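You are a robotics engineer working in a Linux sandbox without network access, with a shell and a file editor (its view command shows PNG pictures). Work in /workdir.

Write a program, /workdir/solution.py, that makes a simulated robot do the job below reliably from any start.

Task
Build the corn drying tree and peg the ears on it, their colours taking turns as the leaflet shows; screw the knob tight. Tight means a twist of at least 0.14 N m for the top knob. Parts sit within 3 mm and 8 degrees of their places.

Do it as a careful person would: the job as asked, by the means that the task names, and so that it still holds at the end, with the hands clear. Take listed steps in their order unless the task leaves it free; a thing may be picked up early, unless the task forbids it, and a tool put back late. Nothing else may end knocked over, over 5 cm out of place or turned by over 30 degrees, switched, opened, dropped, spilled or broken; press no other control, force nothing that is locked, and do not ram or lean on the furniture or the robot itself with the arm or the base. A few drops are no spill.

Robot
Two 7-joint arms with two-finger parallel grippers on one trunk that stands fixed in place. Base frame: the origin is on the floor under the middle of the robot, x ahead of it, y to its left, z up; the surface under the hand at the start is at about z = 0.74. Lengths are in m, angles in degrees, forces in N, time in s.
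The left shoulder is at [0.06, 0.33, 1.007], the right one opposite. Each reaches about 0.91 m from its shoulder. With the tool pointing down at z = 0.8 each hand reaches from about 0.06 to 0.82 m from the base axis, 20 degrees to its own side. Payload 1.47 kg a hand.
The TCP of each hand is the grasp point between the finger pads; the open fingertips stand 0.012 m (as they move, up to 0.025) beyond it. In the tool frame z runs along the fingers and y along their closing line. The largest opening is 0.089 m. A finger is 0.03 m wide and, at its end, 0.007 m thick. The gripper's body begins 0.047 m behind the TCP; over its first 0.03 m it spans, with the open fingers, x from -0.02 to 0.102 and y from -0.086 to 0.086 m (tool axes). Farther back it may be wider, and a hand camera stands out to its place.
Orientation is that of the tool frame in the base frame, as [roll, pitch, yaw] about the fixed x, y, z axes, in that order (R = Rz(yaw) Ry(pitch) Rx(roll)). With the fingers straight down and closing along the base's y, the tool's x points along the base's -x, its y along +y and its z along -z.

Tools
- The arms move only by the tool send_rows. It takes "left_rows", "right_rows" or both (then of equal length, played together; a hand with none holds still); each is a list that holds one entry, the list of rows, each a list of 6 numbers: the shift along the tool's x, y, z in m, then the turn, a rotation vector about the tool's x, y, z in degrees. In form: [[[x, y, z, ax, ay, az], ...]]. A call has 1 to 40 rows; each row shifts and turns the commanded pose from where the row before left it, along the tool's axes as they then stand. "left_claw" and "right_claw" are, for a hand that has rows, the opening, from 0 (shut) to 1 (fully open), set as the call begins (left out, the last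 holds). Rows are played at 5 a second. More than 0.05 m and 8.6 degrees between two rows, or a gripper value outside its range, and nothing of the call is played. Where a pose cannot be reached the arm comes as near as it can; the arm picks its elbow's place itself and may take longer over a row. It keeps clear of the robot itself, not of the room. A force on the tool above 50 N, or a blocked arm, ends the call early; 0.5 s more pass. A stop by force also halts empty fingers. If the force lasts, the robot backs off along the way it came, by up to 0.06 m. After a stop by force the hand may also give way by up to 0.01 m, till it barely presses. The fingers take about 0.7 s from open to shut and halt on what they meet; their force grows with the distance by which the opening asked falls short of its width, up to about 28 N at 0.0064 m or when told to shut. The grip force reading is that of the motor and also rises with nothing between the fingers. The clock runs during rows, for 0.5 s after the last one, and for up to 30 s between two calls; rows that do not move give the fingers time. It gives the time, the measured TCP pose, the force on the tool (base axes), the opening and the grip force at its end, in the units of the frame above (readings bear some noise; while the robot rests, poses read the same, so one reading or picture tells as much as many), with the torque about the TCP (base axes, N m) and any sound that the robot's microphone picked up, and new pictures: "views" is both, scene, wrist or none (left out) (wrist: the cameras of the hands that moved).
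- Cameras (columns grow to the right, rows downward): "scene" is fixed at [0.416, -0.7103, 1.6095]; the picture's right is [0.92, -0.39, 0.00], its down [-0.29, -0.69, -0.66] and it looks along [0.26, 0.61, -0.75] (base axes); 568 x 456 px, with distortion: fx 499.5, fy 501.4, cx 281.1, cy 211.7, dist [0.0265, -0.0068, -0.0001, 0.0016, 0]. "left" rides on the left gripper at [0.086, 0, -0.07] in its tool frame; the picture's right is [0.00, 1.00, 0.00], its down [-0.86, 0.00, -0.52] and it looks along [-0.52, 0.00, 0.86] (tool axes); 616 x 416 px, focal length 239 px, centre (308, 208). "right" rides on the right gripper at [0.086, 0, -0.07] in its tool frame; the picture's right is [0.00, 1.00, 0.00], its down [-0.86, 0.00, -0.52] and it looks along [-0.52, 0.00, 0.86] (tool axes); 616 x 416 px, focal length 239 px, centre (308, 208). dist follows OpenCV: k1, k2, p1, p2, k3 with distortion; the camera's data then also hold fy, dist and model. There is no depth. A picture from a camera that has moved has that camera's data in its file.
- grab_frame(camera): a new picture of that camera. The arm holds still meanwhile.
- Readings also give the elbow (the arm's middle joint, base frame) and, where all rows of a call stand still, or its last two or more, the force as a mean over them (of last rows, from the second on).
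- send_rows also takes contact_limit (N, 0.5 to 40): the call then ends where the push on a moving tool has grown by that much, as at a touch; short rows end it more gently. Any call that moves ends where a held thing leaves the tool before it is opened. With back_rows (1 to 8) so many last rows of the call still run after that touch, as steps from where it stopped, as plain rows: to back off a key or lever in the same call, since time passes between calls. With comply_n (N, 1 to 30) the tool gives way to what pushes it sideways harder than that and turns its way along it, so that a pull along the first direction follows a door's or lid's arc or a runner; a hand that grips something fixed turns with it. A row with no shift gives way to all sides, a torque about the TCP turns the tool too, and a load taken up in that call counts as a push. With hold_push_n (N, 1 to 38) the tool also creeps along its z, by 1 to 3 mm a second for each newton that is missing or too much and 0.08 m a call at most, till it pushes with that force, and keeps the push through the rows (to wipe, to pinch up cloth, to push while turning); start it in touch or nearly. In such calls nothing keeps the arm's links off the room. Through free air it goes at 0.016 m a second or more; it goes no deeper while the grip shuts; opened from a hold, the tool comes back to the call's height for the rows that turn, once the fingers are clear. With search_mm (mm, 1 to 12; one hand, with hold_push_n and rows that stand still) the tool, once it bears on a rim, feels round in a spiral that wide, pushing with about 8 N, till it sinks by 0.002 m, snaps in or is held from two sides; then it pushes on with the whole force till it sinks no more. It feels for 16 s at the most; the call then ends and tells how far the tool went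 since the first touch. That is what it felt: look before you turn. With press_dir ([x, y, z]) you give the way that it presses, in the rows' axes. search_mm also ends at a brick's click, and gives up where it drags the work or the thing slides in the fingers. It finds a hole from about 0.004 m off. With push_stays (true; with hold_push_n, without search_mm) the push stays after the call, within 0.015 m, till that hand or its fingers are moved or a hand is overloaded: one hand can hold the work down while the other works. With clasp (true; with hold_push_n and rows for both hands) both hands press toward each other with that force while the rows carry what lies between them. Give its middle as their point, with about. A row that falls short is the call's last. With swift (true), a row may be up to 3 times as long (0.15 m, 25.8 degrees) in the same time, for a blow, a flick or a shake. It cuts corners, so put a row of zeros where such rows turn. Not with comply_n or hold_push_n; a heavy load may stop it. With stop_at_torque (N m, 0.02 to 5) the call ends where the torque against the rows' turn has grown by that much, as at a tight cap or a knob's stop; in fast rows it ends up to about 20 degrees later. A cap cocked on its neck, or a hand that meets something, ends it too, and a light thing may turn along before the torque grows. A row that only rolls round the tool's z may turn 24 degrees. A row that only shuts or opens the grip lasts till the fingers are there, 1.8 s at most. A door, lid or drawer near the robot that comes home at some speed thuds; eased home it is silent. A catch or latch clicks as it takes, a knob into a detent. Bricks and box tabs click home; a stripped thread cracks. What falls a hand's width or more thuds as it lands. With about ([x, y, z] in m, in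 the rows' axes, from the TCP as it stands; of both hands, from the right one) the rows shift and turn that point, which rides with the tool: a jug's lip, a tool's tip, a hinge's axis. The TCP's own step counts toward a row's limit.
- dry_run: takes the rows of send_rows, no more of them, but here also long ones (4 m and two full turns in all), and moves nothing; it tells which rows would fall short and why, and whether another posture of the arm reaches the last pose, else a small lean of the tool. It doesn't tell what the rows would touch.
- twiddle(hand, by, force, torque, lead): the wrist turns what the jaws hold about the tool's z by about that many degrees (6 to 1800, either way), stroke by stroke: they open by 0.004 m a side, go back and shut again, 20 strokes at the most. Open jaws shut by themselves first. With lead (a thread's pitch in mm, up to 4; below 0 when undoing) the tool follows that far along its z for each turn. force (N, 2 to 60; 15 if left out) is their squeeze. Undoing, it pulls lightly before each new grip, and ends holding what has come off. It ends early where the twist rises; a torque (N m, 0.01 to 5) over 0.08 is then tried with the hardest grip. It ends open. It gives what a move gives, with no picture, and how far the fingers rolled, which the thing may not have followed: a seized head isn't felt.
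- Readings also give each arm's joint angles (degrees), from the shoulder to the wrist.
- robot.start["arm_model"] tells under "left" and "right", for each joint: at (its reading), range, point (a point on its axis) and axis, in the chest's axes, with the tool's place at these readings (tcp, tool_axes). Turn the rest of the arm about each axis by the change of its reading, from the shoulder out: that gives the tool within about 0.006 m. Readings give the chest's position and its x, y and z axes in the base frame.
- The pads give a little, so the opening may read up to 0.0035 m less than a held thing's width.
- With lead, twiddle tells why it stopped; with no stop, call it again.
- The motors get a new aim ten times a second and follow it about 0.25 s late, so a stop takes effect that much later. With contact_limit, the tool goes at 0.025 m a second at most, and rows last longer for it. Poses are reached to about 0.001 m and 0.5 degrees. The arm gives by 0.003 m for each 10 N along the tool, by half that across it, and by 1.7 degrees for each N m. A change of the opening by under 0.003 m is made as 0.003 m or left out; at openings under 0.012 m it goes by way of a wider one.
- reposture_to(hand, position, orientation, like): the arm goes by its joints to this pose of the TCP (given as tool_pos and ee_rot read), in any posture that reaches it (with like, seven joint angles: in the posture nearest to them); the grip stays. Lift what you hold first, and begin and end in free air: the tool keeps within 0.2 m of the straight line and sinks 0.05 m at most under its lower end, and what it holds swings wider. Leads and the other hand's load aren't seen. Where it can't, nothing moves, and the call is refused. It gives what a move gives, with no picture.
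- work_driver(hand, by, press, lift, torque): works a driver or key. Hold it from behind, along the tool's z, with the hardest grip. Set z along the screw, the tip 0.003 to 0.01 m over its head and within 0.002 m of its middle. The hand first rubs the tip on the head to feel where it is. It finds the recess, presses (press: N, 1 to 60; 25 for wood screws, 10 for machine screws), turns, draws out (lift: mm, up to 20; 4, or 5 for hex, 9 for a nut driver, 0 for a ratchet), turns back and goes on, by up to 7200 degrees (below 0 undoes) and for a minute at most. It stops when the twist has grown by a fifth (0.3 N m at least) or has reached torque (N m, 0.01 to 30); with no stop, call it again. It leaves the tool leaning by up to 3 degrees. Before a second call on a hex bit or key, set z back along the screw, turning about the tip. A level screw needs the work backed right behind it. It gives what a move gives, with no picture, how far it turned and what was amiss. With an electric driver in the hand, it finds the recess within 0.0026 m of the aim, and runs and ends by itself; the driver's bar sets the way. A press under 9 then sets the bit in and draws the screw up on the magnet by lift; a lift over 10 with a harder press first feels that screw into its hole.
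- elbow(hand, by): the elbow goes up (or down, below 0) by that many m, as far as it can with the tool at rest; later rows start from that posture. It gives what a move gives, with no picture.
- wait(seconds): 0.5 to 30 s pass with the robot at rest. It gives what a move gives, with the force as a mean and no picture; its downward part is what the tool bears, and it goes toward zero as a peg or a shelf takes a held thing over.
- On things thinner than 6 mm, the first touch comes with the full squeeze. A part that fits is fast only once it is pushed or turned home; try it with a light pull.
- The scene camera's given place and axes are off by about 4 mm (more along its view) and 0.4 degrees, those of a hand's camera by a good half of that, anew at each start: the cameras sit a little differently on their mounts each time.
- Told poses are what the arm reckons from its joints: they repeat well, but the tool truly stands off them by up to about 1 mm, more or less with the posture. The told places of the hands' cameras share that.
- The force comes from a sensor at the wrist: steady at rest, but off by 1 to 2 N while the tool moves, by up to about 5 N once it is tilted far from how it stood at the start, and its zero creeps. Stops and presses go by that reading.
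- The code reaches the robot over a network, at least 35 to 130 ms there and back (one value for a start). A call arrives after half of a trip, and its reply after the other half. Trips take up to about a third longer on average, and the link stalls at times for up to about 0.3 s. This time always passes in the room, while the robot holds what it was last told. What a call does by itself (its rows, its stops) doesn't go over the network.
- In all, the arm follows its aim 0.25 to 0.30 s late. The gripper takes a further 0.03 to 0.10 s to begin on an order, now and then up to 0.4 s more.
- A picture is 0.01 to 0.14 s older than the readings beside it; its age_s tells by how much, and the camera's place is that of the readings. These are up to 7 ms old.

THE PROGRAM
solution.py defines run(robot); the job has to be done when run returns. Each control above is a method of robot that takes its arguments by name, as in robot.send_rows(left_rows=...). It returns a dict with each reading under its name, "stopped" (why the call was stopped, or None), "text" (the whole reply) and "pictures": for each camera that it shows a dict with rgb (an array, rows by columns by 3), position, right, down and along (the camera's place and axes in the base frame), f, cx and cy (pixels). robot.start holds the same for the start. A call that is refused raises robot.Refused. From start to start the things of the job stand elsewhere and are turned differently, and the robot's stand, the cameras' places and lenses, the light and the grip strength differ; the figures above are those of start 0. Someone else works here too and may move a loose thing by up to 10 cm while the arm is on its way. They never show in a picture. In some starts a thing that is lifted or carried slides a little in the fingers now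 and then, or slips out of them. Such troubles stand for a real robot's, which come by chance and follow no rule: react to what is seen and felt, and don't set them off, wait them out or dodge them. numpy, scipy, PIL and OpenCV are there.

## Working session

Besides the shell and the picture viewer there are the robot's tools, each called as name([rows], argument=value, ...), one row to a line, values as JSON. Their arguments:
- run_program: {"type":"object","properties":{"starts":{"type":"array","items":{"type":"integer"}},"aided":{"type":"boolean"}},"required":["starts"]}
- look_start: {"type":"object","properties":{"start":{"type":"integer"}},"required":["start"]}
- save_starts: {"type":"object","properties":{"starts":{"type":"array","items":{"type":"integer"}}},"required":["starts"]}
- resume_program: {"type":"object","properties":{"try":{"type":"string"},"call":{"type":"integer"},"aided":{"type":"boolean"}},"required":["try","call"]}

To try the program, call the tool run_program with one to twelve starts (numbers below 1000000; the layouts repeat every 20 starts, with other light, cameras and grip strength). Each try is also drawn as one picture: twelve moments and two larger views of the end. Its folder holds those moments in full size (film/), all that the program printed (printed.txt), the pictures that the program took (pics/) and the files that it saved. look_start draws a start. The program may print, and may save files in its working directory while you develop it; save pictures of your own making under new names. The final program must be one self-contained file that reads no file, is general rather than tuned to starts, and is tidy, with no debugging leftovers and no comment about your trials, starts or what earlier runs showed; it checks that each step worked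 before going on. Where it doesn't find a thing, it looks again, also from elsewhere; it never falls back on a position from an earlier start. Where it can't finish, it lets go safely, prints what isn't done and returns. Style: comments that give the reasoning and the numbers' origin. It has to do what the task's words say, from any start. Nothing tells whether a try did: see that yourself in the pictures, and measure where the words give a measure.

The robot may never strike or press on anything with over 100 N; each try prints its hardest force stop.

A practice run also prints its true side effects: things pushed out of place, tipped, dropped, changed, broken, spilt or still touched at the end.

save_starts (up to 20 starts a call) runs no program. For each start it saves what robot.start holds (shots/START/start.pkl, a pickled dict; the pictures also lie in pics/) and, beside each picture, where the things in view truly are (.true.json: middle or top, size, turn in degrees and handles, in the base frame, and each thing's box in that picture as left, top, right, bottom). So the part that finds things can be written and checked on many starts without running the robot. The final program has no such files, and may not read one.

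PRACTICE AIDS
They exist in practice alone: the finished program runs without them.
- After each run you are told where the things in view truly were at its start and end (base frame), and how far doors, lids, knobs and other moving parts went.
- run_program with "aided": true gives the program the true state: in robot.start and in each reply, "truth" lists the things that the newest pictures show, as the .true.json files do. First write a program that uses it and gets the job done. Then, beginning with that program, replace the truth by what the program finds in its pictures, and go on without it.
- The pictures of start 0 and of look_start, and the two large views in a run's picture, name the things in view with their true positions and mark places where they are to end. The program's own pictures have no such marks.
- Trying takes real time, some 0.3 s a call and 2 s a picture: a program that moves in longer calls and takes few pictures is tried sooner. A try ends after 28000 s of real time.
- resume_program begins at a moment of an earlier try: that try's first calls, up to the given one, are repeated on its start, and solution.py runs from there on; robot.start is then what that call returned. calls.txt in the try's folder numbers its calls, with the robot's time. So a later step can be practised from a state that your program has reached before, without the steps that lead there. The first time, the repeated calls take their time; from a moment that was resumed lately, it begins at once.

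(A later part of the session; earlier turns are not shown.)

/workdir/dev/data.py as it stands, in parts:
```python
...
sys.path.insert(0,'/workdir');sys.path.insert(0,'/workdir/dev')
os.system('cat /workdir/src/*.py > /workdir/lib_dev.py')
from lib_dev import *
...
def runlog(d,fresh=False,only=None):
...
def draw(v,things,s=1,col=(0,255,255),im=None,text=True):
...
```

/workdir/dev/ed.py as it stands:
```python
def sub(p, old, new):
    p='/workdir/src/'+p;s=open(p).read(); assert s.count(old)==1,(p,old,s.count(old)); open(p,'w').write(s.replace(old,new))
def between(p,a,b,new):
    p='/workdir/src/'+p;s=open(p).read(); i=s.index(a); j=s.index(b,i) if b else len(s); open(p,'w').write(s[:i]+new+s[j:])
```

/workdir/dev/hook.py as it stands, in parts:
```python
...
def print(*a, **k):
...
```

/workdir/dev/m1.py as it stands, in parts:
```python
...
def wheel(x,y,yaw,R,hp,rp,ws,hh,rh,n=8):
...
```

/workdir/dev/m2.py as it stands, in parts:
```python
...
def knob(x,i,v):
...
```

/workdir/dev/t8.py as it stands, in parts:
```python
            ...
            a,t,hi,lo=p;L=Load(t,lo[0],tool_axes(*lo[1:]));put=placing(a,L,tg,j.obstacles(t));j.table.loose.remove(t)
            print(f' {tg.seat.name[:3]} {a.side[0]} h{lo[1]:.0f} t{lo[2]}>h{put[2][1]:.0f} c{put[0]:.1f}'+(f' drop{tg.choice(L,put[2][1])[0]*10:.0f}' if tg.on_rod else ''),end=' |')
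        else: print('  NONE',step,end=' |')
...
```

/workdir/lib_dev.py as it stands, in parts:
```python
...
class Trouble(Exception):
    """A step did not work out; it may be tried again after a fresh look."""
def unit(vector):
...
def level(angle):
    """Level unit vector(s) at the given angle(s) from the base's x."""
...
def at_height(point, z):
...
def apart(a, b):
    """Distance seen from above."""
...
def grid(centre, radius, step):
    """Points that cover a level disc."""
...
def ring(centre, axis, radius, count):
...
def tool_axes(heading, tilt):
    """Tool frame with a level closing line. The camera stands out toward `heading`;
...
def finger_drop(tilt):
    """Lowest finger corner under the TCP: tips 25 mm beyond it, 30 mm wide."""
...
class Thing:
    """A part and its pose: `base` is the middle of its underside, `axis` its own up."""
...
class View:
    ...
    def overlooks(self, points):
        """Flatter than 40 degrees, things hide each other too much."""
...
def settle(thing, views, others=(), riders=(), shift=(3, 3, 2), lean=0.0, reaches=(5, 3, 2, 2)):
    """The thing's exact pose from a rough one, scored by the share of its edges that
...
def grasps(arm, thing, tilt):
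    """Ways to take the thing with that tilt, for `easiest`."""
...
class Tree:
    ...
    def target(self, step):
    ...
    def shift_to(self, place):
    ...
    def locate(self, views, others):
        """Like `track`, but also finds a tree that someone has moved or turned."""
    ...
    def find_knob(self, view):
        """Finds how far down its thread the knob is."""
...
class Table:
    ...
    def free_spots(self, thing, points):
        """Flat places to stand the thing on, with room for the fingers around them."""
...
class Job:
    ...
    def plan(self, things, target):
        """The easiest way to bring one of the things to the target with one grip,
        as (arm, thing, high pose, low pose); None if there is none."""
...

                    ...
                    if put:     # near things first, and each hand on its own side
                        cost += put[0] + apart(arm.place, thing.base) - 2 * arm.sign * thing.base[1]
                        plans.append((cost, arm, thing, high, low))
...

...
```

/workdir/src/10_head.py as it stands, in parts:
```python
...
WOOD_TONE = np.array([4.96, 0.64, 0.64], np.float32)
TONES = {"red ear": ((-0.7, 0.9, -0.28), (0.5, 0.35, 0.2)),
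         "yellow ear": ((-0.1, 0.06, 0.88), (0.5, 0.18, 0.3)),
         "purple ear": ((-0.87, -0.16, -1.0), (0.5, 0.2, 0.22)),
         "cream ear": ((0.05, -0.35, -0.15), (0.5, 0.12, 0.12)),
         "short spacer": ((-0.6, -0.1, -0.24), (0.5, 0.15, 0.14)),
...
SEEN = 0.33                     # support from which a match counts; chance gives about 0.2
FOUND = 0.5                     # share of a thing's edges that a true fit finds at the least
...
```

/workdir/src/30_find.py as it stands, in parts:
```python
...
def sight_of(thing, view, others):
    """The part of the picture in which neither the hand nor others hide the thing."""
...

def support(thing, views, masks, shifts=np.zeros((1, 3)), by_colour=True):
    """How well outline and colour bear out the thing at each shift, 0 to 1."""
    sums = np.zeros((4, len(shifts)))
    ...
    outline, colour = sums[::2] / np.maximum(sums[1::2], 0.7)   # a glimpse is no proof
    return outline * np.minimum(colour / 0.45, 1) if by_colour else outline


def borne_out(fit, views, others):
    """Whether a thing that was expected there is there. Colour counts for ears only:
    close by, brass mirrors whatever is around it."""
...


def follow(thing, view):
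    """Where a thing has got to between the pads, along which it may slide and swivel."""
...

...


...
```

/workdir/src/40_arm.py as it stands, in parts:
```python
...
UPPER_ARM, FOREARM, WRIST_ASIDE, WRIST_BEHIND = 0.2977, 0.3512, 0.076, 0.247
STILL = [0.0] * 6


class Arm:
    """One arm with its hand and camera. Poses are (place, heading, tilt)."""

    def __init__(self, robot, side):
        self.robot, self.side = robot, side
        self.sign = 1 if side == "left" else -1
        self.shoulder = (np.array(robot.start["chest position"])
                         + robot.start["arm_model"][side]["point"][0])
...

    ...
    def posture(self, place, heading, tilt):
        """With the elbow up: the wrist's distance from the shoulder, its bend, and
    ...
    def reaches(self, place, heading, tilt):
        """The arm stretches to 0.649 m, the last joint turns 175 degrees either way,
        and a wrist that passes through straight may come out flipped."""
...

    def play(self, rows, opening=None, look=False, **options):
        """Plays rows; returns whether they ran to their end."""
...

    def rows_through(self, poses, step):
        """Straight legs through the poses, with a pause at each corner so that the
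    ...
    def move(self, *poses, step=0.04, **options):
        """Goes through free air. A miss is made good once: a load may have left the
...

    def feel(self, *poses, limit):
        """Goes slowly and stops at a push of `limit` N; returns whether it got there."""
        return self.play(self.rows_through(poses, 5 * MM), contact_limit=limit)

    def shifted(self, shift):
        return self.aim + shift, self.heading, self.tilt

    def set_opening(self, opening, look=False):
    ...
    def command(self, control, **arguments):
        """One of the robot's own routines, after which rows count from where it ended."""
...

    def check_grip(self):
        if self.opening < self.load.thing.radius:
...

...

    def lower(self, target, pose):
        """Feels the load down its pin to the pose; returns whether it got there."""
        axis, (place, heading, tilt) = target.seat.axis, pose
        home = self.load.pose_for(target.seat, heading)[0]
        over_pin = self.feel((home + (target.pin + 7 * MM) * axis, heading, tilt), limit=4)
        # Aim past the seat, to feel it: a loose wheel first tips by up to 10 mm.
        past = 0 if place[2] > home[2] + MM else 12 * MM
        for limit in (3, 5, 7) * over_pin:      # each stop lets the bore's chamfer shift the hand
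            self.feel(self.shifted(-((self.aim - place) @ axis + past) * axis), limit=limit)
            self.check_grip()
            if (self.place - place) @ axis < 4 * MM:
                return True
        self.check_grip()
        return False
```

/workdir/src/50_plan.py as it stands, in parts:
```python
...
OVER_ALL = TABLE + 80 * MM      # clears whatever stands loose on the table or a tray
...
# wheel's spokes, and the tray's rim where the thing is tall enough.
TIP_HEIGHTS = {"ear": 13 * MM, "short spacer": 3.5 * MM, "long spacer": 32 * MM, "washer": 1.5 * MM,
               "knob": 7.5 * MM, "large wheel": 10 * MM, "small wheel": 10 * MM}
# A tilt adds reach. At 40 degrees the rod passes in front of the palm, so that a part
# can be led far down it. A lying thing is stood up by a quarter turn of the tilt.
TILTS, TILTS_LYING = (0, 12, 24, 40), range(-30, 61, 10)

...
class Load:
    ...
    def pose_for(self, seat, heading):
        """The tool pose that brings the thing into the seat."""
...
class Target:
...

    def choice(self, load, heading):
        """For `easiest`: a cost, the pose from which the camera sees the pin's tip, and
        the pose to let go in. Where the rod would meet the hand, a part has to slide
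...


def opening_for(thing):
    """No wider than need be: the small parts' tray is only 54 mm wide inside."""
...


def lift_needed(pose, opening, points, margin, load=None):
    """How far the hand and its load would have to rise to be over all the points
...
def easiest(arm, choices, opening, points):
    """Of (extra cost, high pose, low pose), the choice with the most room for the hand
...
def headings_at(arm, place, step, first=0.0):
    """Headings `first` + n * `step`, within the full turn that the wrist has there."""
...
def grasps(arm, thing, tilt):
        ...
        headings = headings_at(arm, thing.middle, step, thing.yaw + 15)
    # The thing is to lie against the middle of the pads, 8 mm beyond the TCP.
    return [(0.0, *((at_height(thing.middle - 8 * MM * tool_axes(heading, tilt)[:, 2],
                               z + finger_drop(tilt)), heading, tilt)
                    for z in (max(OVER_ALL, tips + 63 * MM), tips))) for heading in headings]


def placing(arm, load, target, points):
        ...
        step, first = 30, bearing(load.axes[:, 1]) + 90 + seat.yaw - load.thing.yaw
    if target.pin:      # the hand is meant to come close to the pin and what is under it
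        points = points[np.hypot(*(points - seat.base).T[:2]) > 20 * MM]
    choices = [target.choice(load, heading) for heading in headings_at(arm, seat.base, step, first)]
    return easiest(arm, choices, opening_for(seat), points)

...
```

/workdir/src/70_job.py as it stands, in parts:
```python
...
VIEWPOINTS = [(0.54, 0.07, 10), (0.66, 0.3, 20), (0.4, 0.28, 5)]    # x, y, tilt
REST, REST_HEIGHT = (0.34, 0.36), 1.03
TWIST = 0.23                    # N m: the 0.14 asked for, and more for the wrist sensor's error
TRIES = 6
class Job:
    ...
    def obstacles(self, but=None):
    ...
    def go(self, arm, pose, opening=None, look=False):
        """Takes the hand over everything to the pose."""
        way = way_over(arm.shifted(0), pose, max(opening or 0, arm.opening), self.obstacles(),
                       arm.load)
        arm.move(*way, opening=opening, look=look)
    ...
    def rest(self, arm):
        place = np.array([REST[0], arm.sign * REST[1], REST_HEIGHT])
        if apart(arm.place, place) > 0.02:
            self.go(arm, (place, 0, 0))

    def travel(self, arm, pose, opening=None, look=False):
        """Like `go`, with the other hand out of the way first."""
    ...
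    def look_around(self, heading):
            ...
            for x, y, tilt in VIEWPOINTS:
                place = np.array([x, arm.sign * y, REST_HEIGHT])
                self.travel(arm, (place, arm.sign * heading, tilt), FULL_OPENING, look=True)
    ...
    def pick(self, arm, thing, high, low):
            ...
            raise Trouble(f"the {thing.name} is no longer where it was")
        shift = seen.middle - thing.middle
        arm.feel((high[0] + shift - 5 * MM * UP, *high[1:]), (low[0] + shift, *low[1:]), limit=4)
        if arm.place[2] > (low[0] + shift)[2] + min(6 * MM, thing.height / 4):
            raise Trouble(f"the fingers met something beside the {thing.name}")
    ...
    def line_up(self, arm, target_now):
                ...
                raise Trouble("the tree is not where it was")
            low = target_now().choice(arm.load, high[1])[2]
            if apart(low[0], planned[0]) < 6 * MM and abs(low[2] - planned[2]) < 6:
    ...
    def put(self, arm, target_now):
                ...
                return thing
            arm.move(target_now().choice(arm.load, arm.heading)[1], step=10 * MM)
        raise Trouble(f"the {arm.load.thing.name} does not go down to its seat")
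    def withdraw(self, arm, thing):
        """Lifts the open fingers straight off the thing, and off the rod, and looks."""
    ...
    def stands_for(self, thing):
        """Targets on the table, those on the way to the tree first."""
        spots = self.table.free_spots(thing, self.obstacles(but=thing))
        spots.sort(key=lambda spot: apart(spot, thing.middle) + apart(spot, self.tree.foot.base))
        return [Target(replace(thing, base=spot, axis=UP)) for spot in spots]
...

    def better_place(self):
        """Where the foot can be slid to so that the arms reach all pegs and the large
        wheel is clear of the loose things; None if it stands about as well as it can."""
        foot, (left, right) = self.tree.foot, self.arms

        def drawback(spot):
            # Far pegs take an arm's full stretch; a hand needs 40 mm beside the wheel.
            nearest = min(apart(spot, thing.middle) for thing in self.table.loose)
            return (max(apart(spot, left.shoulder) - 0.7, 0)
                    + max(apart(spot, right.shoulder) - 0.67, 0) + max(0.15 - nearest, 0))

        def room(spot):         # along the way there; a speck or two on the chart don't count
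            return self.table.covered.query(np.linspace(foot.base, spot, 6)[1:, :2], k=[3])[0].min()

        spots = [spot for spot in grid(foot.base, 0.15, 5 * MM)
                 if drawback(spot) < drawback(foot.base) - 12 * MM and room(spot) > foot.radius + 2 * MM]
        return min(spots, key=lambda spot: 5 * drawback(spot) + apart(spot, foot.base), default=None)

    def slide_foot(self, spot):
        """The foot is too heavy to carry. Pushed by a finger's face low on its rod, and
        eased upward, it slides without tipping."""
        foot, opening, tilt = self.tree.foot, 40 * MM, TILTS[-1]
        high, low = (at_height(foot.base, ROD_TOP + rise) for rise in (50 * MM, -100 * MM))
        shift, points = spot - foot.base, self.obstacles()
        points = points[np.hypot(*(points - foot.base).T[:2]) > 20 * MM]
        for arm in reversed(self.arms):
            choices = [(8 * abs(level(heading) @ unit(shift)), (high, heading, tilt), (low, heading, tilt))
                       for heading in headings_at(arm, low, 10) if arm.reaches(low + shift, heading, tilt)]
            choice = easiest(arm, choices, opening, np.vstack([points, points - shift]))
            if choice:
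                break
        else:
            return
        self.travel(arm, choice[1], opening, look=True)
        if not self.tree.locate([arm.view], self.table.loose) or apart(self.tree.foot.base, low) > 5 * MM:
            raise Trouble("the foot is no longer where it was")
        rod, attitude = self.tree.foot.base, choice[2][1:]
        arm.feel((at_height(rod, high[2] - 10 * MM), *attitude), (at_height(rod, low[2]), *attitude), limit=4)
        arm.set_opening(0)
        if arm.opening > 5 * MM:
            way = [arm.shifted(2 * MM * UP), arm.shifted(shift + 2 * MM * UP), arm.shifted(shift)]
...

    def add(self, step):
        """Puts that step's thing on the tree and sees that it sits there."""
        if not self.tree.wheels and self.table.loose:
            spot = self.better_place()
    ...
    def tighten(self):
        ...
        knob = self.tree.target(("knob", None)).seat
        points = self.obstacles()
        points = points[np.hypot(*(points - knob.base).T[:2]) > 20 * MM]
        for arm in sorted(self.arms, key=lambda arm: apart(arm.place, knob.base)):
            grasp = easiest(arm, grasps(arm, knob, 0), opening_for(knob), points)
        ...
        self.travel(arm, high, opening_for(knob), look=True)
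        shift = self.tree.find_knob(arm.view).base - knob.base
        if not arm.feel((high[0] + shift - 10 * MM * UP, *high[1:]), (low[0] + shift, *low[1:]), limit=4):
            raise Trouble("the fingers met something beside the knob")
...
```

```bash
cd /workdir/dev && python3 - <<'E'
from ed import *
# 1. tilts
sub('50_plan.py','''# A tilt adds reach. At 40 degrees the rod passes in front of the palm, so that a part
# can be led far down it. A lying thing is stood up by a quarter turn of the tilt.
TILTS, TILTS_LYING = (0, 12, 24, 40), range(-30, 61, 10)''','''# A tilt adds reach. A lying thing is stood up by a quarter turn of the tilt.
TILTS, TILTS_LYING = (0, 12, 24, 34), range(-30, 61, 10)''')
sub('50_plan.py','"short spacer": 3.5 * MM','"short spacer": 5 * MM')
between('50_plan.py','        """For `easiest`: a cost, the pose from','def opening_for','''        """The pose from which the camera sees the pin's tip, and the pose to let go in.
        Where the rod would meet the palm, a part has to slide the rest of its way."""
        place, *attitude = load.pose_for(self.seat, heading)
        over, early = 75 * MM, 0.0
        if self.on_rod:
            tip = ring(at_height(self.seat.base, ROD_TOP), UP, 4 * MM, 8)
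            over = self.pin + 28 * MM
            early = lift_needed((place, *attitude), opening_for(self.seat), tip, 3 * MM)
        return (place + over * UP, *attitude), (place + early * UP, *attitude)


''')
sub('50_plan.py','def choice(self, load, heading)','def poses(self, load, heading)')
sub('50_plan.py','''    choices = [target.choice(load, heading) for heading in headings_at(arm, seat.base, step, first)]
''','''    choices = [(0.0, *target.poses(load, heading))
               for heading in headings_at(arm, seat.base, step, first)]
''')
sub('70_job.py','low = target_now().choice(arm.load, high[1])[2]','_, low = target_now().poses(arm.load, high[1])')
sub('70_job.py','arm.move(target_now().choice(arm.load, arm.heading)[1], step=10 * MM)','arm.move(target_now().poses(arm.load, arm.heading)[0], step=10 * MM)')
# 2. lower
between('40_arm.py','    def lower(self',None,'''    def lower(self, target, pose):
        """Feels the load down its pin to the pose; returns whether it got there."""
        axis, (place, heading, tilt) = target.seat.axis, pose
        home = self.load.pose_for(target.seat, heading)[0]
        over_pin = self.feel((home + (target.pin + 7 * MM) * axis, heading, tilt))
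        # Aim past the seat, to feel it: a loose wheel first tips by up to 10 mm.
        past = 0 if place[2] > home[2] + MM else 12 * MM
        gap, near_enough = np.inf, 2.5 * MM if target.pin else 5.5 * MM
        for _ in range(6 if over_pin else 0):
            self.feel(self.shifted(-((self.aim - place) @ axis + past) * axis), limit=3, step=2.5 * MM)
            self.check_grip()
            before, gap = gap, (self.place - place) @ axis
            if gap < near_enough:
                return True
            if target.pin and before - gap < 2 * MM:
                # Caught on the pin's tip: more push would only swivel it in the fingers.
                self.play([STILL] * 4, hold_push_n=3, search_mm=3.5,
                          press_dir=(-axis @ self.aim_axes).tolist())
                self.aim, near_enough = self.place, 5.5 * MM
        self.check_grip()
        return False


''')
sub('40_arm.py','''    def feel(self, *poses, limit):''','''    def feel(self, *poses, limit=4, step=5 * MM):''')
sub('40_arm.py','self.rows_through(poses, 5 * MM), contact','self.rows_through(poses, step), contact')
s=open('/workdir/src/70_job.py').read().replace(', limit=4)',')');open('/workdir/src/70_job.py','w').write(s)
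# 3. rest
sub('40_arm.py','STILL = [0.0] * 6\n','''STILL = [0.0] * 6
# Where each hand waits. Drawn farther back, the left arm swings its elbow out to the wall.
REST = {"left": np.array([0.46, 0.35, 1.03]), "right": np.array([0.34, -0.36, 1.03])}
ELBOW_UP = [0, -20, 0, 120, 0, 80, 0]       # joint angles, roughly, with the hand at rest
''')
sub('40_arm.py','''        self.sign = 1 if side == "left" else -1
''','''        self.sign, self.other = (1, "right") if side == "left" else (-1, "left")
''')
between('40_arm.py','        """The arm stretches to 0.649','    def play','''        """The arm stretches to 0.649 m, the last joint turns 175 degrees either way, a
        wrist that passes through straight may come out flipped, and each hand takes up
        0.1 m around its axis."""
        span, bend, roll = self.posture(place, heading, tilt)
        wrist = place - WRIST_BEHIND * tool_axes(heading, tilt)[:, 2]
        room = min(apart(point, REST[self.other]) for point in (place, wrist))
        return 0.17 < span < 0.636 and bend > 20 and abs(roll) < 150 and room > 0.21

''')
sub('40_arm.py','''    def check_grip(self):''','''    def right_wrist(self):
        """A wrist that is bent the other way has its last joint near the stop. Bending it
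        back swings the hand, so that is done high up."""
        if self.joints[5] < 0:
            high = REST[self.side] + 0.07 * UP
            self.play(self.rows_through([self.shifted((high - self.aim) * UP)], 20 * MM))
            self.command("reposture_to", position=high.tolist(), orientation=[180, 0, 0], like=ELBOW_UP)

    def check_grip(self):''')
sub('70_job.py','REST, REST_HEIGHT = (0.34, 0.36), 1.03\n','VIEW_HEIGHT = 1.03\n')
sub('70_job.py','''        """Takes the hand over everything to the pose."""
''','''        """Takes the hand over everything to the pose."""
        arm.right_wrist()
''')
sub('70_job.py','''        place = np.array([REST[0], arm.sign * REST[1], REST_HEIGHT])
        if apart(arm.place, place) > 0.02:
            self.go(arm, (place, 0, 0))''','''        if apart(arm.place, REST[arm.side]) > 0.02:
            self.go(arm, (REST[arm.side], 0, 0))''')
sub('70_job.py','arm.sign * y, REST_HEIGHT]','arm.sign * y, VIEW_HEIGHT]')
E
cd /workdir; sed -i 's/right_wrist/unflip_wrist/' src/*.py; grep -n "choice" src/*.py
```

```text
src/50_plan.py:79:def easiest(arm, choices, opening, points):
src/50_plan.py:80:    """Of (extra cost, high pose, low pose), the choice with the most room for the hand
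src/50_plan.py:83:    for extra, high, low in choices:
src/50_plan.py:89:    for cost, high, low in sorted(possible, key=lambda choice: choice[0]):
src/50_plan.py:128:    choices = [(0.0, *target.poses(load, heading))
src/50_plan.py:130:    return easiest(arm, choices, opening_for(seat), points)
src/70_job.py:85:                choices = [(shunned(low), high, low) for _, high, low in grasps(arm, thing, tilt)]
src/70_job.py:86:                grasp = easiest(arm, choices, opening_for(thing), points)
src/70_job.py:122:            choice = placing(arm, arm.load, target_now(), self.obstacles())
src/70_job.py:123:            if not choice:
src/70_job.py:125:            _, high, planned = choice
src/70_job.py:216:            choices = [(8 * abs(level(heading) @ unit(shift)), (high, heading, tilt), (low, heading, tilt))
src/70_job.py:218:            choice = easiest(arm, choices, opening, np.vstack([points, points - shift]))
src/70_job.py:219:            if choice:
src/70_job.py:223:        self.travel(arm, choice[1], opening, look=True)
src/70_job.py:226:        rod, attitude = self.tree.foot.base, choice[2][1:]
```

```bash
cd /workdir/dev && python3 - <<'E'
from ed import *
sub('50_plan.py','''    # The thing is to lie against the middle of the pads, 8 mm beyond the TCP.
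    return [(0.0, *((at_height(thing.middle - 8 * MM * tool_axes(heading, tilt)[:, 2],
                               z + finger_drop(tilt)), heading, tilt)
                    for z in (max(OVER_ALL, tips + 63 * MM), tips))) for heading in headings]
''','''    hover = max(OVER_ALL, thing.base[2] + thing.height * thing.axis[2] + 12 * MM)

    def pose(heading, height):  # with the thing at the pads' middle, 8 mm beyond the TCP
        place = thing.middle - 8 * MM * tool_axes(heading, tilt)[:, 2]
        return at_height(place, height + finger_drop(tilt)), heading, tilt

    return [(0.0, pose(heading, hover), pose(heading, tips)) for heading in headings]
''')
between('70_job.py','    def better_place','    def add(','''    def better_place(self):
        """Where the foot can be slid to so that the arms reach all of the tree and the
        large wheel is clear of the loose things; None if it stands about as well as it can."""
        foot, (left, right) = self.tree.foot, self.arms
        later = [thing for thing in self.table.loose if (thing.kind, None) not in STEPS[:2]]

        def drawback(spot):
            # The left arm is at full stretch over the far pegs, the right one over the
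            # knob; a hand needs 40 mm beside the wheel.
            nearest = min((apart(spot, thing.middle) for thing in later), default=1.0)
            return sum(max(excess, 0) for excess in (
                apart(spot, left.shoulder) - 0.7, apart(spot, right.shoulder) - 0.66,
                spot[1] - 0.1, 0.15 - nearest))

        def room(spot):         # along the way there; a speck or two on the chart don't count
            way = np.linspace(foot.base, spot, 6)[1:, :2]
            return self.table.covered.query(way, k=[3])[0].min() - foot.radius

        worth_it = drawback(foot.base) - 12 * MM
        spots = [spot for spot in grid(foot.base, 0.15, 5 * MM)
                 if drawback(spot) < worth_it and room(spot) > 2 * MM]
        return min(spots, key=lambda spot: 5 * drawback(spot) + apart(spot, foot.base), default=None)

    def slide_foot(self, spot):
        """The foot is too heavy to carry. Pushed by a finger's face on its rod, and
        eased upward, it slides without tipping."""
        foot, opening = self.tree.foot, 40 * MM
        high, low = (at_height(foot.base, ROD_TOP + rise) for rise in (45 * MM, -39 * MM))
        shift, points = spot - foot.base, beside(self.obstacles(), foot.base)
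        for arm in reversed(self.arms):
            choices = [(8 * abs(level(heading) @ unit(shift)), (high, heading, tilt), (low, heading, tilt))
                       for heading in headings_at(arm, low, 10) for tilt in TILTS[:3]
                       if arm.reaches(low + shift, heading, tilt)]
            choice = easiest(arm, choices, opening, np.vstack([points, points - shift]))
            if choice:
                break
        else:
            return
        self.travel(arm, choice[1], opening, look=True)
        if not self.tree.locate([arm.view], self.table.loose) or apart(self.tree.foot.base, low) > 5 * MM:
            raise Trouble("the foot is no longer where it was")
        arm.reach_down(*choice[1:], self.tree.foot.base - foot.base)
        arm.set_opening(0)
        if arm.opening > 4 * MM:
            way = [arm.shifted(2 * MM * UP), arm.shifted(shift + 2 * MM * UP), arm.shifted(shift)]
            arm.play(arm.rows_through(way, 6 * MM))
        arm.set_opening(opening)
        self.tree.shift_to(arm.place)
        self.withdraw(arm, self.tree.foot)
        if not self.tree.locate([arm.view], self.table.loose):
            raise Trouble("the foot did not come along")

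''')
sub('40_arm.py','''    def shifted(self, shift):''','''    def reach_down(self, high, low, shift):
        """From the high pose to the low one, both put right by the shift; returns by how
        much it stopped short."""
        self.feel((high[0] + shift - 5 * MM * UP, *high[1:]), (low[0] + shift, *low[1:]))
        return self.place[2] - (low[0] + shift)[2]

    def shifted(self, shift):''')
sub('70_job.py','''        shift = seen.middle - thing.middle
        arm.feel((high[0] + shift - 5 * MM * UP, *high[1:]), (low[0] + shift, *low[1:]))
        if arm.place[2] > (low[0] + shift)[2] + min(6 * MM, thing.height / 4):''','''        if arm.reach_down(high, low, seen.middle - thing.middle) > min(6 * MM, thing.height / 4):''')
sub('70_job.py','''        shift = self.tree.find_knob(arm.view).base - knob.base
        if not arm.feel((high[0] + shift - 10 * MM * UP, *high[1:]), (low[0] + shift, *low[1:])):''','''        if arm.reach_down(high, low, self.tree.find_knob(arm.view).base - knob.base) > 3 * MM:''')
sub('70_job.py','''        points = self.obstacles()
        points = points[np.hypot(*(points - knob.base).T[:2]) > 20 * MM]
''','''        points = beside(self.obstacles(), knob.base)
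''')
sub('50_plan.py','''    if target.pin:      # the hand is meant to come close to the pin and what is under it
        points = points[np.hypot(*(points - seat.base).T[:2]) > 20 * MM]
''','''    if target.pin:
        points = beside(points, seat.base)
''')
sub('50_plan.py','''def lift_needed(''','''def beside(points, place):
    """Leaves out the points of a rod or peg at that place, and of what is on it: the
    hand is meant to come close to those."""
    return points[np.hypot(*(points - place).T[:2]) > 20 * MM]


def lift_needed(''')
sub('70_job.py','''        spots = self.table.free_spots(thing, self.obstacles(but=thing))
        spots.sort(key=lambda spot: apart(spot, thing.middle) + apart(spot, self.tree.foot.base))''','''        rod = self.tree.foot.base
        spots = [spot for spot in self.table.free_spots(thing, self.obstacles(but=thing))
                 if apart(spot, rod) > 0.16]     # not under the large wheel
        spots.sort(key=lambda spot: apart(spot, thing.middle) + apart(spot, rod))''')
sub('70_job.py','if not self.tree.wheels and self.table.loose:','if not self.tree.wheels:')
E
cat t21.py
```

```text
from data import *
import collections
S=collections.defaultdict(list)
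for d in sorted(glob.glob(f'/workdir/runs/{sys.argv[1]}_start*')):
    log=pickle.load(open(d+'/log.pkl','rb'))
    for i,e in enumerate(log):
        if not e['fits'] or not('pick' in e['who'] or 'put/withdraw' in e['who']): continue
        t=Thing(**e['fits'][-1][1])
        if t.kind in WHEELS or t.kind=='foot' or (t.kind!='ear' and 'pick' not in e['who']): continue
        v=runlog(d,only=[i])[i];px=v.project(t.middle+0.6*(contour(t,v.eye,12)-t.middle));T=sample(v.tones,px)
        o=support(t,[v],[v.clear],by_colour=False)[0];c=likeness(T,t.name).mean()
        if t.score<.6 or o<.5 or c<.3: print(d[-2:],i,e['who'][:4],t.name,f's{t.score:.2f} o{o:.2f} c{c:.2f}',np.median(T,0).round(2))
        if t.score>.5:S[t.name].append([*np.median(T,0),c,o])
for k,a in S.items(): a=np.array(a);print(k,len(a),'mean',a.mean(0).round(2),'sd',a.std(0).round(2)[:3],'min',a.min(0).round(2)[3:])
```

```bash
cd /workdir/dev && python3 - <<'E'
from ed import *
sub('10_head.py','((-0.7, 0.9, -0.28), (0.5, 0.35, 0.2))','((-0.7, 0.83, -0.25), (0.5, 0.35, 0.2))')
sub('10_head.py','((-0.1, 0.06, 0.88), (0.5, 0.18, 0.3))','((-0.15, 0.08, 0.83), (0.5, 0.18, 0.3))')
sub('10_head.py','((-0.87, -0.16, -1.0), (0.5, 0.2, 0.22))','((-0.85, -0.17, -0.92), (0.5, 0.2, 0.24))')
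sub('10_head.py','((0.05, -0.35, -0.15), (0.5, 0.12, 0.12))','((0.0, -0.34, -0.14), (0.5, 0.12, 0.12))')
sub('30_find.py','''by_colour=True):
    """How well outline and colour bear out the thing at each shift, 0 to 1."""''','''alike_enough=0.45):
    """How well the outline bears out the thing at each shift, 0 to 1; marked down where
    the colour is not alike enough."""''')
sub('30_find.py','return outline * np.minimum(colour / 0.45, 1) if by_colour else outline','return outline * np.where(colour >= alike_enough, 1, colour / 0.45)')
between('30_find.py','    """Whether a thing that was expected there is there.','def follow','''    """Whether a thing that was expected there is there. Close by, the hand shades it and
    brass mirrors what is around, so colour only serves to tell the ears apart."""
    masks = [sight_of(fit, view, others) for view in views]
    return (fit.score > FOUND
            and support(fit, views, masks, alike_enough=0.08 * (fit.kind == "ear"))[0] > SEEN)


''')
E
sed -i "s/(f' drop{tg.choice(L,put\[2\]\[1\])\[0\]\*10:.0f}' if tg.on_rod else '')/''/" t8.py
cat >> t8.py <<'E'
    k=j.tree.target(('knob',None)).seat;print('  knob reach',[bool(easiest(a,grasps(a,k,0),opening_for(k),np.zeros((0,3)))) for a in j.arms],round(apart(k.base,j.arms[1].shoulder),3))
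E
nproc; for d in 0 21 22 24 25 26 28 30 31 36 37 39; do echo 008_start$d; done | xargs -P 4 -n 1 python3 t8.py 2>&1 | cut -c1-700
```

```text
2
Traceback (most recent call last):
  File "/workdir/dev/t8.py", line 1, in <module>
    from data import *
  File "/workdir/dev/data.py", line 8, in <module>
    np.set_printoptions(precision=3,suppress=True,linewidth=200)
    ^^
NameError: name 'np' is not defined
Traceback (most recent call last):
  File "/workdir/dev/t8.py", line 12, in <module>
    j=job(d);t0=time.time();s=j.better_place();print('  better',s,round(time.time()-t0,1))
  File "/workdir/dev/t8.py", line 8, in job
    t0=time.time();j.survey(STEPS[0]);print(d,'rounds',len(calls),j.tree.foot.base,len(j.table.loose),round(time.time()-t0,1),'s; area',j.table.spots.min(0)[:2],j.table.spots.max(0)[:2],'min',min((round(t.score,2),t.name) for t in j.table.loose))
                   ~~~~~~~~^^^^^^^^^^
  File "/workdir/lib_dev.py", line 1258, in survey
    raise Trouble("the tree is not to be seen")
lib_dev.Trouble: the tree is not to be seen
008_start24 rounds 1 [ 0.606 -0.059  0.74 ] 20 40.9 s; area [ 0.317 -0.698] [1.297 0.67 ] min (np.float64(0.72), 'cream ear')
  better None 0.3
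 sho r h45 t0>h30 c0.5 | lar r h-3 t0>h30 c0.5 | yel l h-45 t24>h-50 c0.8 | yel l h15 t0>h-40 c0.5 | yel l h-15 t0>h-30 c0.5 | yel l h-65 t12>h-40 c1.0 | red l h-45 t12>h-30 c0.6 | red l h5 t0>h-40 c0.5 | red l h-35 t0>h-0 c0.6 | red l h-105 t24>h-20 c1.6 | lon r h35 t0>h30 c0.5 | sma r h13 t0>h15 c0.5 | was r h45 t0>h30 c0.5 | kno r h45 t0>h30 c0.5 | pur l h-5 t12>h-20 c1.3 | pur l h-5 t0>h-30 c0.5 | pur l h-75 t12>h-90 c1.3 | cre l h-15 t12>h20 c1.6 | cre l h5 t0>h-50 c1.2 | cre l h-65 t24>h-30 c1.4 |26
  knob reach [True, True] 0.61
008_start0 rounds 1 [ 0.617 -0.099  0.74 ] 20 41.2 s; area [ 0.37  -0.698] [1.297 0.623] min (np.float64(0.76), 'red ear')
  better None 0.5
 sho r h45 t0>h20 c0.5 | lar r h-1 t0>h20 c0.5 | yel r h45 t12>h30 c0.6 | yel l h5 t0>h-40 c0.5 | yel l h5 t12>h-30 c0.6 | yel l h-15 t24>h-40 c0.8 | red l h-25 t12>h-30 c0.8 | red l h65 t12>h-50 c0.6 | red l h-35 t0>h0 c0.6 | red r h35 t12>h10 c0.6 | lon r h-25 t0>h20 c0.5 | sma r h-16 t0>h15 c0.5 | was r h55 t0>h20 c0.5 | kno r h35 t0>h20 c0.5 | pur r h75 t12>h20 c0.6 | pur l h-5 t0>h-40 c0.9 | pur l h-35 t24>h-10 c1.2 | cre l h-25 t12>h-30 c2.3 | cre l h5 t0>h-50 c1.8 | cre l h25 t24>h-30 c1.7 |26
  knob reach [False, True] 0.603
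008_start22 rounds 1 [ 0.571 -0.034  0.74 ] 20 45.3 s; area [ 0.272 -0.698] [1.297 0.62 ] min (np.float64(0.61), 'yellow ear')
  better None 0.5
 sho r h45 t0>h30 c0.5 | lar r h1 t0>h30 c0.5 | yel l h-35 t12>h-30 c0.6 | yel l h-5 t0>h-40 c0.5 | yel l h-55 t0>h-30 c0.5 | yel r h55 t0>h20 c0.5 | red l h35 t0>h-30 c0.5 | red l h-15 t0>h-40 c0.5 | red l h-5 t0>h0 c0.6 | red l h-65 t12>h-20 c0.9 | lon r h35 t0>h30 c0.5 | sma r h-14 t0>h45 c0.5 | was r h35 t0>h30 c0.5 | kno r h55 t0>h30 c0.5 | pur l h55 t12>h-20 c0.6 | pur l h-25 t0>h-30 c0.5 | pur l h-15 t0>h-90 c0.8 | cre l h-5 t0>h-60 c1.3 | cre l h-5 t0>h-50 c1.2 | cre l h-35 t12>h-20 c1.4 |32
  knob reach [True, True] 0.591
008_start26 rounds 1 [0.598 0.049 0.74 ] 20 40.9 s; area [ 0.27  -0.698] [1.297 0.672] min (np.float64(0.61), 'long spacer')
  better None 0.4
 sho l h-45 t0>h-30 c0.5 | lar r h-0 t0>h40 c1.0 | yel l h5 t12>h-30 c0.6 | yel l h5 t0>h-30 c0.5 | yel l h-75 t0>h-20 c0.5 | yel l h-65 t0>h-40 c0.5 | red l h15 t0>h-20 c0.5 | red l h-5 t0>h-40 c0.5 | red l h-5 t0>h0 c0.5 | red l h25 t12>h-20 c0.6 | lon l h-55 t0>h-30 c0.5 | sma r h-15 t12>h45 c0.6 | was l h-45 t0>h-30 c0.5 | kno l h-35 t0>h-30 c0.5 | pur l h45 t12>h-20 c0.6 | pur l h-5 t0>h-30 c0.5 | pur l h-15 t0>h-90 c0.8 | cre l h15 t0>h0 c1.2 | cre l h5 t0>h-50 c1.2 | cre l h-45 t12>h-20 c1.3 |29
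  knob reach [True, True] 0.658
008_start30 rounds 1 [0.592 0.016 0.74 ] 20 38.7 s; area [ 0.317 -0.698] [1.295 0.688] min (np.float64(0.81), 'washer')
  better None 0.4
 sho l h-55 t0>h-30 c0.5 | lar r h15 t0>h30 c0.5 | yel l h-25 t12>h-30 c0.6 | yel l h-15 t0>h-40 c0.5 | yel l h-45 t0>h-20 c0.5 | yel l h-5 t12>h-40 c0.6 | red l h15 t0>h-20 c0.5 | red l h5 t0>h-40 c0.5 | red l h-35 t0>h-0 c0.6 | red l h-5 t12>h-20 c0.6 | lon r h55 t0>h30 c0.7 | sma r h15 t0>h45 c0.5 | was r h55 t0>h30 c0.5 | kno l h-45 t0>h-30 c0.5 | pur l h15 t12>h-20 c0.6 | pur l h5 t0>h-30 c0.5 | pur l h-15 t0>h-90 c0.7 | cre l h15 t0>h0 c1.3 | cre l h15 t0>h-50 c1.2 | cre l h25 t12>h-20 c1.3 |28
  knob reach [True, True] 0.635
008_start28 rounds 1 [ 0.516 -0.11   0.74 ] 20 43.2 s; area [ 0.272 -0.698] [1.297 0.62 ] min (np.float64(0.7), 'yellow ear')
  better None 0.3
 sho r h45 t0>h30 c0.5 | lar r h0 t0>h30 c0.5 | yel l h35 t12>h-40 c0.6 | yel l h-5 t0>h-50 c0.5 | yel l h35 t0>h-40 c0.5 | yel l h-85 t12>h-50 c0.6 | red l h5 t0>h-40 c0.5 | red l h-35 t0>h-50 c0.5 | red l h-15 t0>h0 c0.7 | red r h45 t0>h20 c0.5 | lon r h55 t0>h30 c0.5 | sma r h-15 t0>h15 c0.5 | was r h125 t0>h30 c0.5 | kno r h55 t0>h30 c0.5 | pur l h-55 t12>h-20 c0.7 | pur l h-15 t0>h-40 c0.5 | pur l h-25 t0>h-90 c1.0 | cre l h5 t0>h-60 c1.2 | cre l h-5 t0>h-50 c1.2 | cre l h-5 t12>h-20 c1.5 |32
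  knob reach [True, True] 0.506
008_start31 rounds 1 [ 0.573 -0.119  0.74 ] 20 41.9 s; area [ 0.272 -0.698] [1.297 0.575] min (np.float64(0.72), 'cream ear')
  better None 0.5
 sho r h45 t0>h20 c0.5 | lar r h-19 t0>h20 c0.5 | yel r h55 t0>h20 c0.5 | yel l h5 t0>h-50 c0.5 | yel l h-5 t0>h-30 c0.5 | yel l h35 t24>h-40 c0.7 | red l h-5 t12>h-30 c0.6 | red l h-15 t0>h-50 c1.0 | red l h25 t0>h0 c0.6 | red r h35 t0>h10 c0.5 | lon r h25 t0>h20 c0.5 | sma r h-19 t0>h15 c0.5 | was r h35 t0>h20 c0.5 | kno r h45 t0>h20 c0.5 | pur r h45 t0>h20 c0.5 | pur l h-25 t0>h-40 c0.5 | pur l h-35 t12>h-90 c1.6 | cre r h35 t0>h10 c1.2 | cre l h-5 t0>h-50 c1.4 | cre l h55 t24>h-30 c1.5 |26
  knob reach [False, True] 0.555
008_start36 rounds 1 [ 0.731 -0.082  0.74 ] 20 34.5 s; area [ 0.325 -0.698] [1.297 0.625] min (np.float64(0.74), 'short spacer')
  better [ 0.651 -0.047  0.74 ] 0.6
 sho r h25 t0>h30 c0.9 | lar r h-0 t0>h30 c1.0 | yel l h5 t24>h-30 c1.4 | yel l h-5 t0>h-40 c0.5 | yel l h-25 t0>h-30 c0.5 | yel l h-25 t24>h-40 c0.7 | red l h-5 t12>h-20 c0.9 | red l h35 t12>h-40 c0.6 | red l h-25 t0>h0 c0.6 | red r h35 t24>h40 c0.8 | lon r h65 t12>h30 c0.6 | sma r h-15 t12>h15 c0.6 | was r h-25 t24>h30 c0.7 | kno l h-65 t12>h-30 c0.8 | pur l h5 t24>h-20 c1.1 | pur l h5 t0>h-30 c0.9 | pur r h45 t12>h30 c0.6 | cre l h25 t12>h20 c2.2 | cre l h-5 t0>h-50 c1.7 | cre l h-45 t24>h-30 c1.6 |24
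  knob reach [False, True] 0.655
008_start37 rounds 1 [ 0.684 -0.128  0.74 ] 20 24.9 s; area [ 0.367 -0.698] [1.297 0.573] min (np.float64(0.58), 'washer')
  better [ 0.629 -0.078  0.74 ] 0.3
 sho r h25 t0>h20 c0.5 | lar r h-16 t0>h20 c0.5 | yel r h35 t12>h30 c0.6 | yel l h-5 t0>h-40 c0.5 | yel l h-5 t12>h-30 c0.6 | yel l h15 t24>h-40 c0.7 | red l h55 t12>h-30 c0.8 | red l h15 t12>h-40 c0.6 | red l h-15 t12>h10 c0.9 | red l h-35 t24>h-20 c2.4 | lon r h-15 t0>h20 c0.5 | sma r h-16 t0>h15 c0.5 | was r h65 t0>h20 c0.5 | kno r h45 t0>h20 c0.5 | pur r h45 t12>h20 c0.6 | pur l h-5 t12>h-30 c0.6 | pur l h-75 t24>h-10 c1.1 | cre l h25 t12>h20 c2.2 | cre l h5 t0>h-50 c1.7 | cre l h-65 t24>h-30 c1.6 |13
  knob reach [False, True] 0.622
008_start39 rounds 1 [ 0.718 -0.088  0.74 ] 20 20.0 s; area [ 0.41  -0.698] [1.297 0.573] min (np.float64(0.73), 'yellow ear')
  better [ 0.648 -0.053  0.74 ] 0.3
 sho r h35 t0>h30 c0.8 | lar r h-15 t0>h30 c0.8 | yel l h-5 t24>h-30 c1.5 | yel l h-25 t0>h-40 c0.5 | yel l h-25 t0>h-30 c0.5 | yel l h25 t24>h-40 c0.7 | red l h-35 t12>h-30 c0.9 | red l h-55 t12>h-40 c0.6 | red l h-5 t24>h-70 c1.1 | red l h-75 t24>h-20 c2.3 | lon r h5 t0>h30 c1.0 | sma r h-15 t12>h15 c0.6 | was r h75 t12>h30 c0.6 | kno l h5 t24>h-30 c0.7 | pur l h-5 t24>h-20 c1.2 | pur l h-5 t0>h-30 c0.9 | pur r h85 t0>h30 c0.5 | cre l h-5 t12>h20 c2.3 | cre l h-5 t0>h-50 c1.7 | cre l h-55 t24>h-30 c1.6 |13
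  knob reach [False, True] 0.65
```

```bash
cd /workdir/dev && sed -i 's/- 2 \* arm.sign \* thing.base\[1\]/- 4 * arm.sign * thing.base[1]/' ../src/70_job.py && sed -i "s#^os.system('cat /workdir/src/\*.py > /workdir/lib_dev.py')#os.system(f'cat /workdir/src/*.py > /tmp/lib{os.getpid()}; cmp -s /tmp/lib{os.getpid()} /workdir/lib_dev.py || cp /tmp/lib{os.getpid()} /workdir/lib_dev.py; rm /tmp/lib{os.getpid()}')#" data.py; head -5 ../runs/008_start21/printed.txt ../runs/008_start25/printed.txt; for d in 21 25; do python3 t8.py 008_start$d 2>&1 | cut -c1-200 | tail -4; done
```

```text
==> ../runs/008_start21/printed.txt <==
Mishap: the foot is no longer where it was
Mishap: the purple ear is no longer where it was
Done: the tree is built, the knob is tight and all ears are pegged.
real 1307 cpu 58 pics 84

==> ../runs/008_start25/printed.txt <==
Mishap: the short spacer does not go down to its seat
Mishap: the short spacer does not go down to its seat
Mishap: the purple ear is no longer where it was
Mishap: the purple ear is no longer where it was
Mishap: the purple ear is no longer where it was
008_start21 rounds 1 [0.679 0.008 0.74 ] 20 21.5 s; area [ 0.217 -0.698] [1.295 0.688] min (np.float64(0.54), 'knob')
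  better [ 0.654 -0.042  0.74 ] 0.2
 sho r h25 t12>h30 c0.6 | lar r h-29 t12>h30 c0.6 | yel l h65 t24>h-30 c1.5 | yel l h5 t0>h-30 c0.5 | yel l h5 t12>h-20 c0.6 | yel l h-65 t24>h-40 c0.7 | red l h5 t24>h-20 c0.7 | red l h15 t0>h-40 c1.
  knob reach [False, True] 0.66
                   ~~~~~~~~^^^^^^^^^^
  File "/workdir/lib_dev.py", line 1258, in survey
    raise Trouble("the tree is not to be seen")
lib_dev.Trouble: the tree is not to be seen
```

```bash
cd /workdir; grep -v "^      fit place" runs/008_start25/trace.txt | head -24 | cut -c1-170; python3 dev/show.py a 3 1 0 008_25:2,3,4,5,6,7 2>&1 | tail -1
```

```text
0.0 l __init__/__init__ [441.6 300.6 993.9] h180 t0 w88.7 F[0. 0. 0.] Tz0.0 q[-54, -29, 49, 130, 23, 72, 164] e[3, 22, 128] PIC0 
0.0 r __init__/__init__ [ 389.8  -31.4 1045.7] h180 t0 w88.7 F[0. 0. 0.] Tz0.0 q[38, -7, 4, 111, 0, 75, -138] e[7, -32, 130] PIC1 
6.3 l travel/rest/go/move [ 340.5  360.  1029.3] h-0 t0 w88.7 F[-0.2  0.   0. ] Tz-0.01 q[-10, -40, 3, 141, 2, 79, -8] e[-8, 30, 127]  
12.5 r look_around/travel/go/move [ 540.3  -70.7 1030.4] h0 t10 w88.7 F[0.3 0.3 0.1] Tz-0.02 q[31, 6, 0, 101, -5, 64, 32] e[13, -29, 129] PIC2 
15.2 r look_around/travel/go/move [ 660.5 -300.5 1029.8] h0 t20 w88.7 F[0.1 0.5 0. ] Tz-0.04 q[14, 9, -11, 102, 1, 49, 2] e[16, -32, 129] PIC3 
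18.0 r look_around/travel/go/move [ 400.  -279.8 1029.8] h0 t5 w88.7 F[0.4 0.3 0.1] Tz-0.01 q[18, -31, -8, 136, -5, 70, 13] e[-4, -37, 128] PIC4 
20.0 r travel/rest/go/move [ 339.3 -359.6 1029.2] h0 t0 w88.7 F[-0.1  0.1  0.6] Tz0.0 q[13, -41, -14, 140, -9, 80, 4] e[-9, -38, 126]  
23.2 l look_around/travel/go/move [ 539.9   69.8 1029.3] h0 t10 w88.7 F[-0.4 -0.2  0.4] Tz0.0 q[0, 8, 32, 101, -10, 64, 36] e[14, 30, 129] PIC5 
26.0 l look_around/travel/go/move [ 660.3  299.9 1030.6] h-0 t20 w88.7 F[-0.6 -0.2  0.4] Tz0.01 q[-15, 10, 19, 102, -6, 49, 7] e[16, 34, 129] PIC6 
28.8 l look_around/travel/go/move [ 399.8  280.1 1029.1] h-0 t5 w88.7 F[-0.2  0.   0.2] Tz0.0 q[-13, -32, 18, 136, 10, 70, -1] e[-5, 29, 128] PIC7 
      fit track foot [641.1 -40.  740. ] d[1.1 0.  0. ] ax[0. 0.] yaw0.0 s0.45 n6
      fit track foot [641.1 -40.  740. ] d[1.1 0.  0. ] ax[0. 0.] yaw0.0 s0.45 n6
34.6 l look_around/travel/go/move [ 539.4   70.  1030.5] h-50 t10 w88.7 F[ 0.1  0.  -0.4] Tz-0.01 q[-1, 6, 30, 103, 1, 62, -22] e[14, 31, 129] PIC8 
37.4 l look_around/travel/go/move [ 660.4  300.2 1030.1] h-50 t20 w88.7 F[ 0.2 -0.5 -0.3] Tz0.0 q[-18, 15, 18, 94, 13, 60, -56] e[18, 35, 128] PIC9 
40.2 l look_around/travel/go/move [ 400.3  280.2 1030.5] h-50 t5 w88.7 F[ 0.4 -0.1 -0.4] Tz-0.01 q[-18, -32, 20, 134, 15, 73, -55] e[-4, 28, 128] PIC10 
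43.0 l travel/rest/go/move [ 339.8  360.6 1030.5] h0 t-0 w88.7 F[ 0.  -0.2 -0.5] Tz0.0 q[-33, -42, 20, 140, 13, 81, -20] e[-6, 23, 126]  
46.2 r look_around/travel/go/move [ 540.   -70.4 1029.6] h50 t10 w88.7 F[ 0.4 -0.1  0.3] Tz0.0 q[32, 6, -5, 102, 5, 63, -25] e[13, -29, 129] PIC11 
49.0 r look_around/travel/go/move [ 660.8 -301.  1030.1] h50 t20 w88.7 F[0.3 0.1 0.3] Tz0.0 q[10, 15, -15, 92, 23, 63, -63] e[19, -32, 128] PIC12 
51.8 r look_around/travel/go/move [ 400.  -280.1 1030. ] h50 t5 w88.7 F[ 0.4 -0.1  0.3] Tz0.0 q[18, -30, -9, 135, -2, 71, -40] e[-3, -37, 129] PIC13 
      fit track foot [640.4 -40.5 740. ] d[ 0.4 -0.5  0. ] ax[0. 0.] yaw0.0 s0.55 n12
      fit confirm short spacer [640.5 -39.4 755.3] d[ 0.1  1.1 -1.7] ax[-0.1 -2.7] yaw-0.0 s0.19 n12
80.6 r travel/rest/go/move [ 340.  -360.  1030.3] h-0 t-0 w88.7 F[0.2 0.2 0.1] Tz0.0 q[1, -39, -5, 140, -3, 79, -2] e[-8, -34, 127]  
84.8 l pick/travel/go/move [397.2  43.1 848.6] h-95 t40 w36.0 F[ 1.4 -0.6 -1.6] Tz-0.15 q[16, 2, 13, 143, 68, 39, -123] e[11, 30, 130] PIC14 
88.8 l insist/add/pick/feel [396.2  43.9 776.6] h-95 t40 w36.0 F[ 1.5 -0.4 -1.6] Tz-0.16 q[16, 15, 14, 140, 79, 33, -137] e[18, 28, 128]  
```

```bash
cd /workdir/dev; python3 - <<'E'
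from data import *
V=[v for v in runlog('008_start25',only=range(2,8)) if v]
f=Thing('foot',np.array([.641,-.04,.74]))
ims=[]
for v in V:
    r=settle(f,[v],shift=(3,3,0)); print(v.index,v.overlooks(f.base),r.base,r.score,support(f,[v],[v.clear]))
    ims.append(draw(v,[f]))
Image.fromarray(np.vstack([np.hstack(ims[:3]),np.hstack(ims[3:])])).save('/workdir/v/a.png')
E
grep -h "fit track foot" /workdir/runs/008_start*/trace.txt | grep -o "s0\.[0-9]* n[0-9]*" | sort | tr '\n' ';'
```

```text
2 True [ 0.639 -0.04   0.74 ] 0.8277777777777777 [0.807]
3 True [ 0.64  -0.039  0.74 ] 0.8722222222222222 [0.828]
4 True [ 0.64  -0.039  0.74 ] 0.8333333333333334 [0.]
5 True [ 0.643 -0.039  0.74 ] 0.9444444444444444 [0.828]
6 True [ 0.643 -0.041  0.74 ] 0.9627329192546584 [0.845]
7 True [ 0.644 -0.039  0.74 ] 0.5 [0.]
s0.15 n1;s0.45 n6;s0.45 n6;s0.51 n6;s0.54 n6;s0.54 n6;s0.55 n12;s0.55 n12;s0.55 n6;s0.55 n6;s0.63 n1;s0.65 n6;s0.67 n6;s0.68 n1;s0.70 n1;s0.70 n6;s0.71 n1;s0.71 n6;s0.72 n1;s0.72 n1;s0.72 n5;s0.73 n6;s0.74 n1;s0.75 n6;s0.75 n6;s0.76 n6;s0.76 n6;s0.77 n1;s0.78 n1;s0.78 n1;s0.79 n1;s0.79 n1;s0.79 n1;s0.79 n1;s0.79 n1;s0.79 n6;s0.80 n6;s0.81 n1;s0.82 n1;s0.82 n1;s0.82 n1;s0.82 n1;s0.82 n6;s0.84 n1;s0.85 n1;s0.85 n1;s0.85 n1;s0.86 n6;s0.88 n1;s0.88 n1;s0.88 n1;s0.88 n1;s0.88 n1;s0.89 n1;s0.90 n1;s0.90 n1;s0.90 n1;s0.90 n1;s0.90 n1;s0.90 n1;s0.90 n1;s0.90 n1;s0.91 n1;s0.92 n1;s0.93 n1;s0.93 n1;s0.96 n1;s0.97 n1;s0.98 n1;s0.98 n1;s0.98 n1;s0.98 n1;s0.98 n1;s0.98 n1;s0.98 n1;s0.99 n1;s0.99 n1;s0.99 n1;s0.99 n1;s0.99 n1;s0.99 n1;
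```

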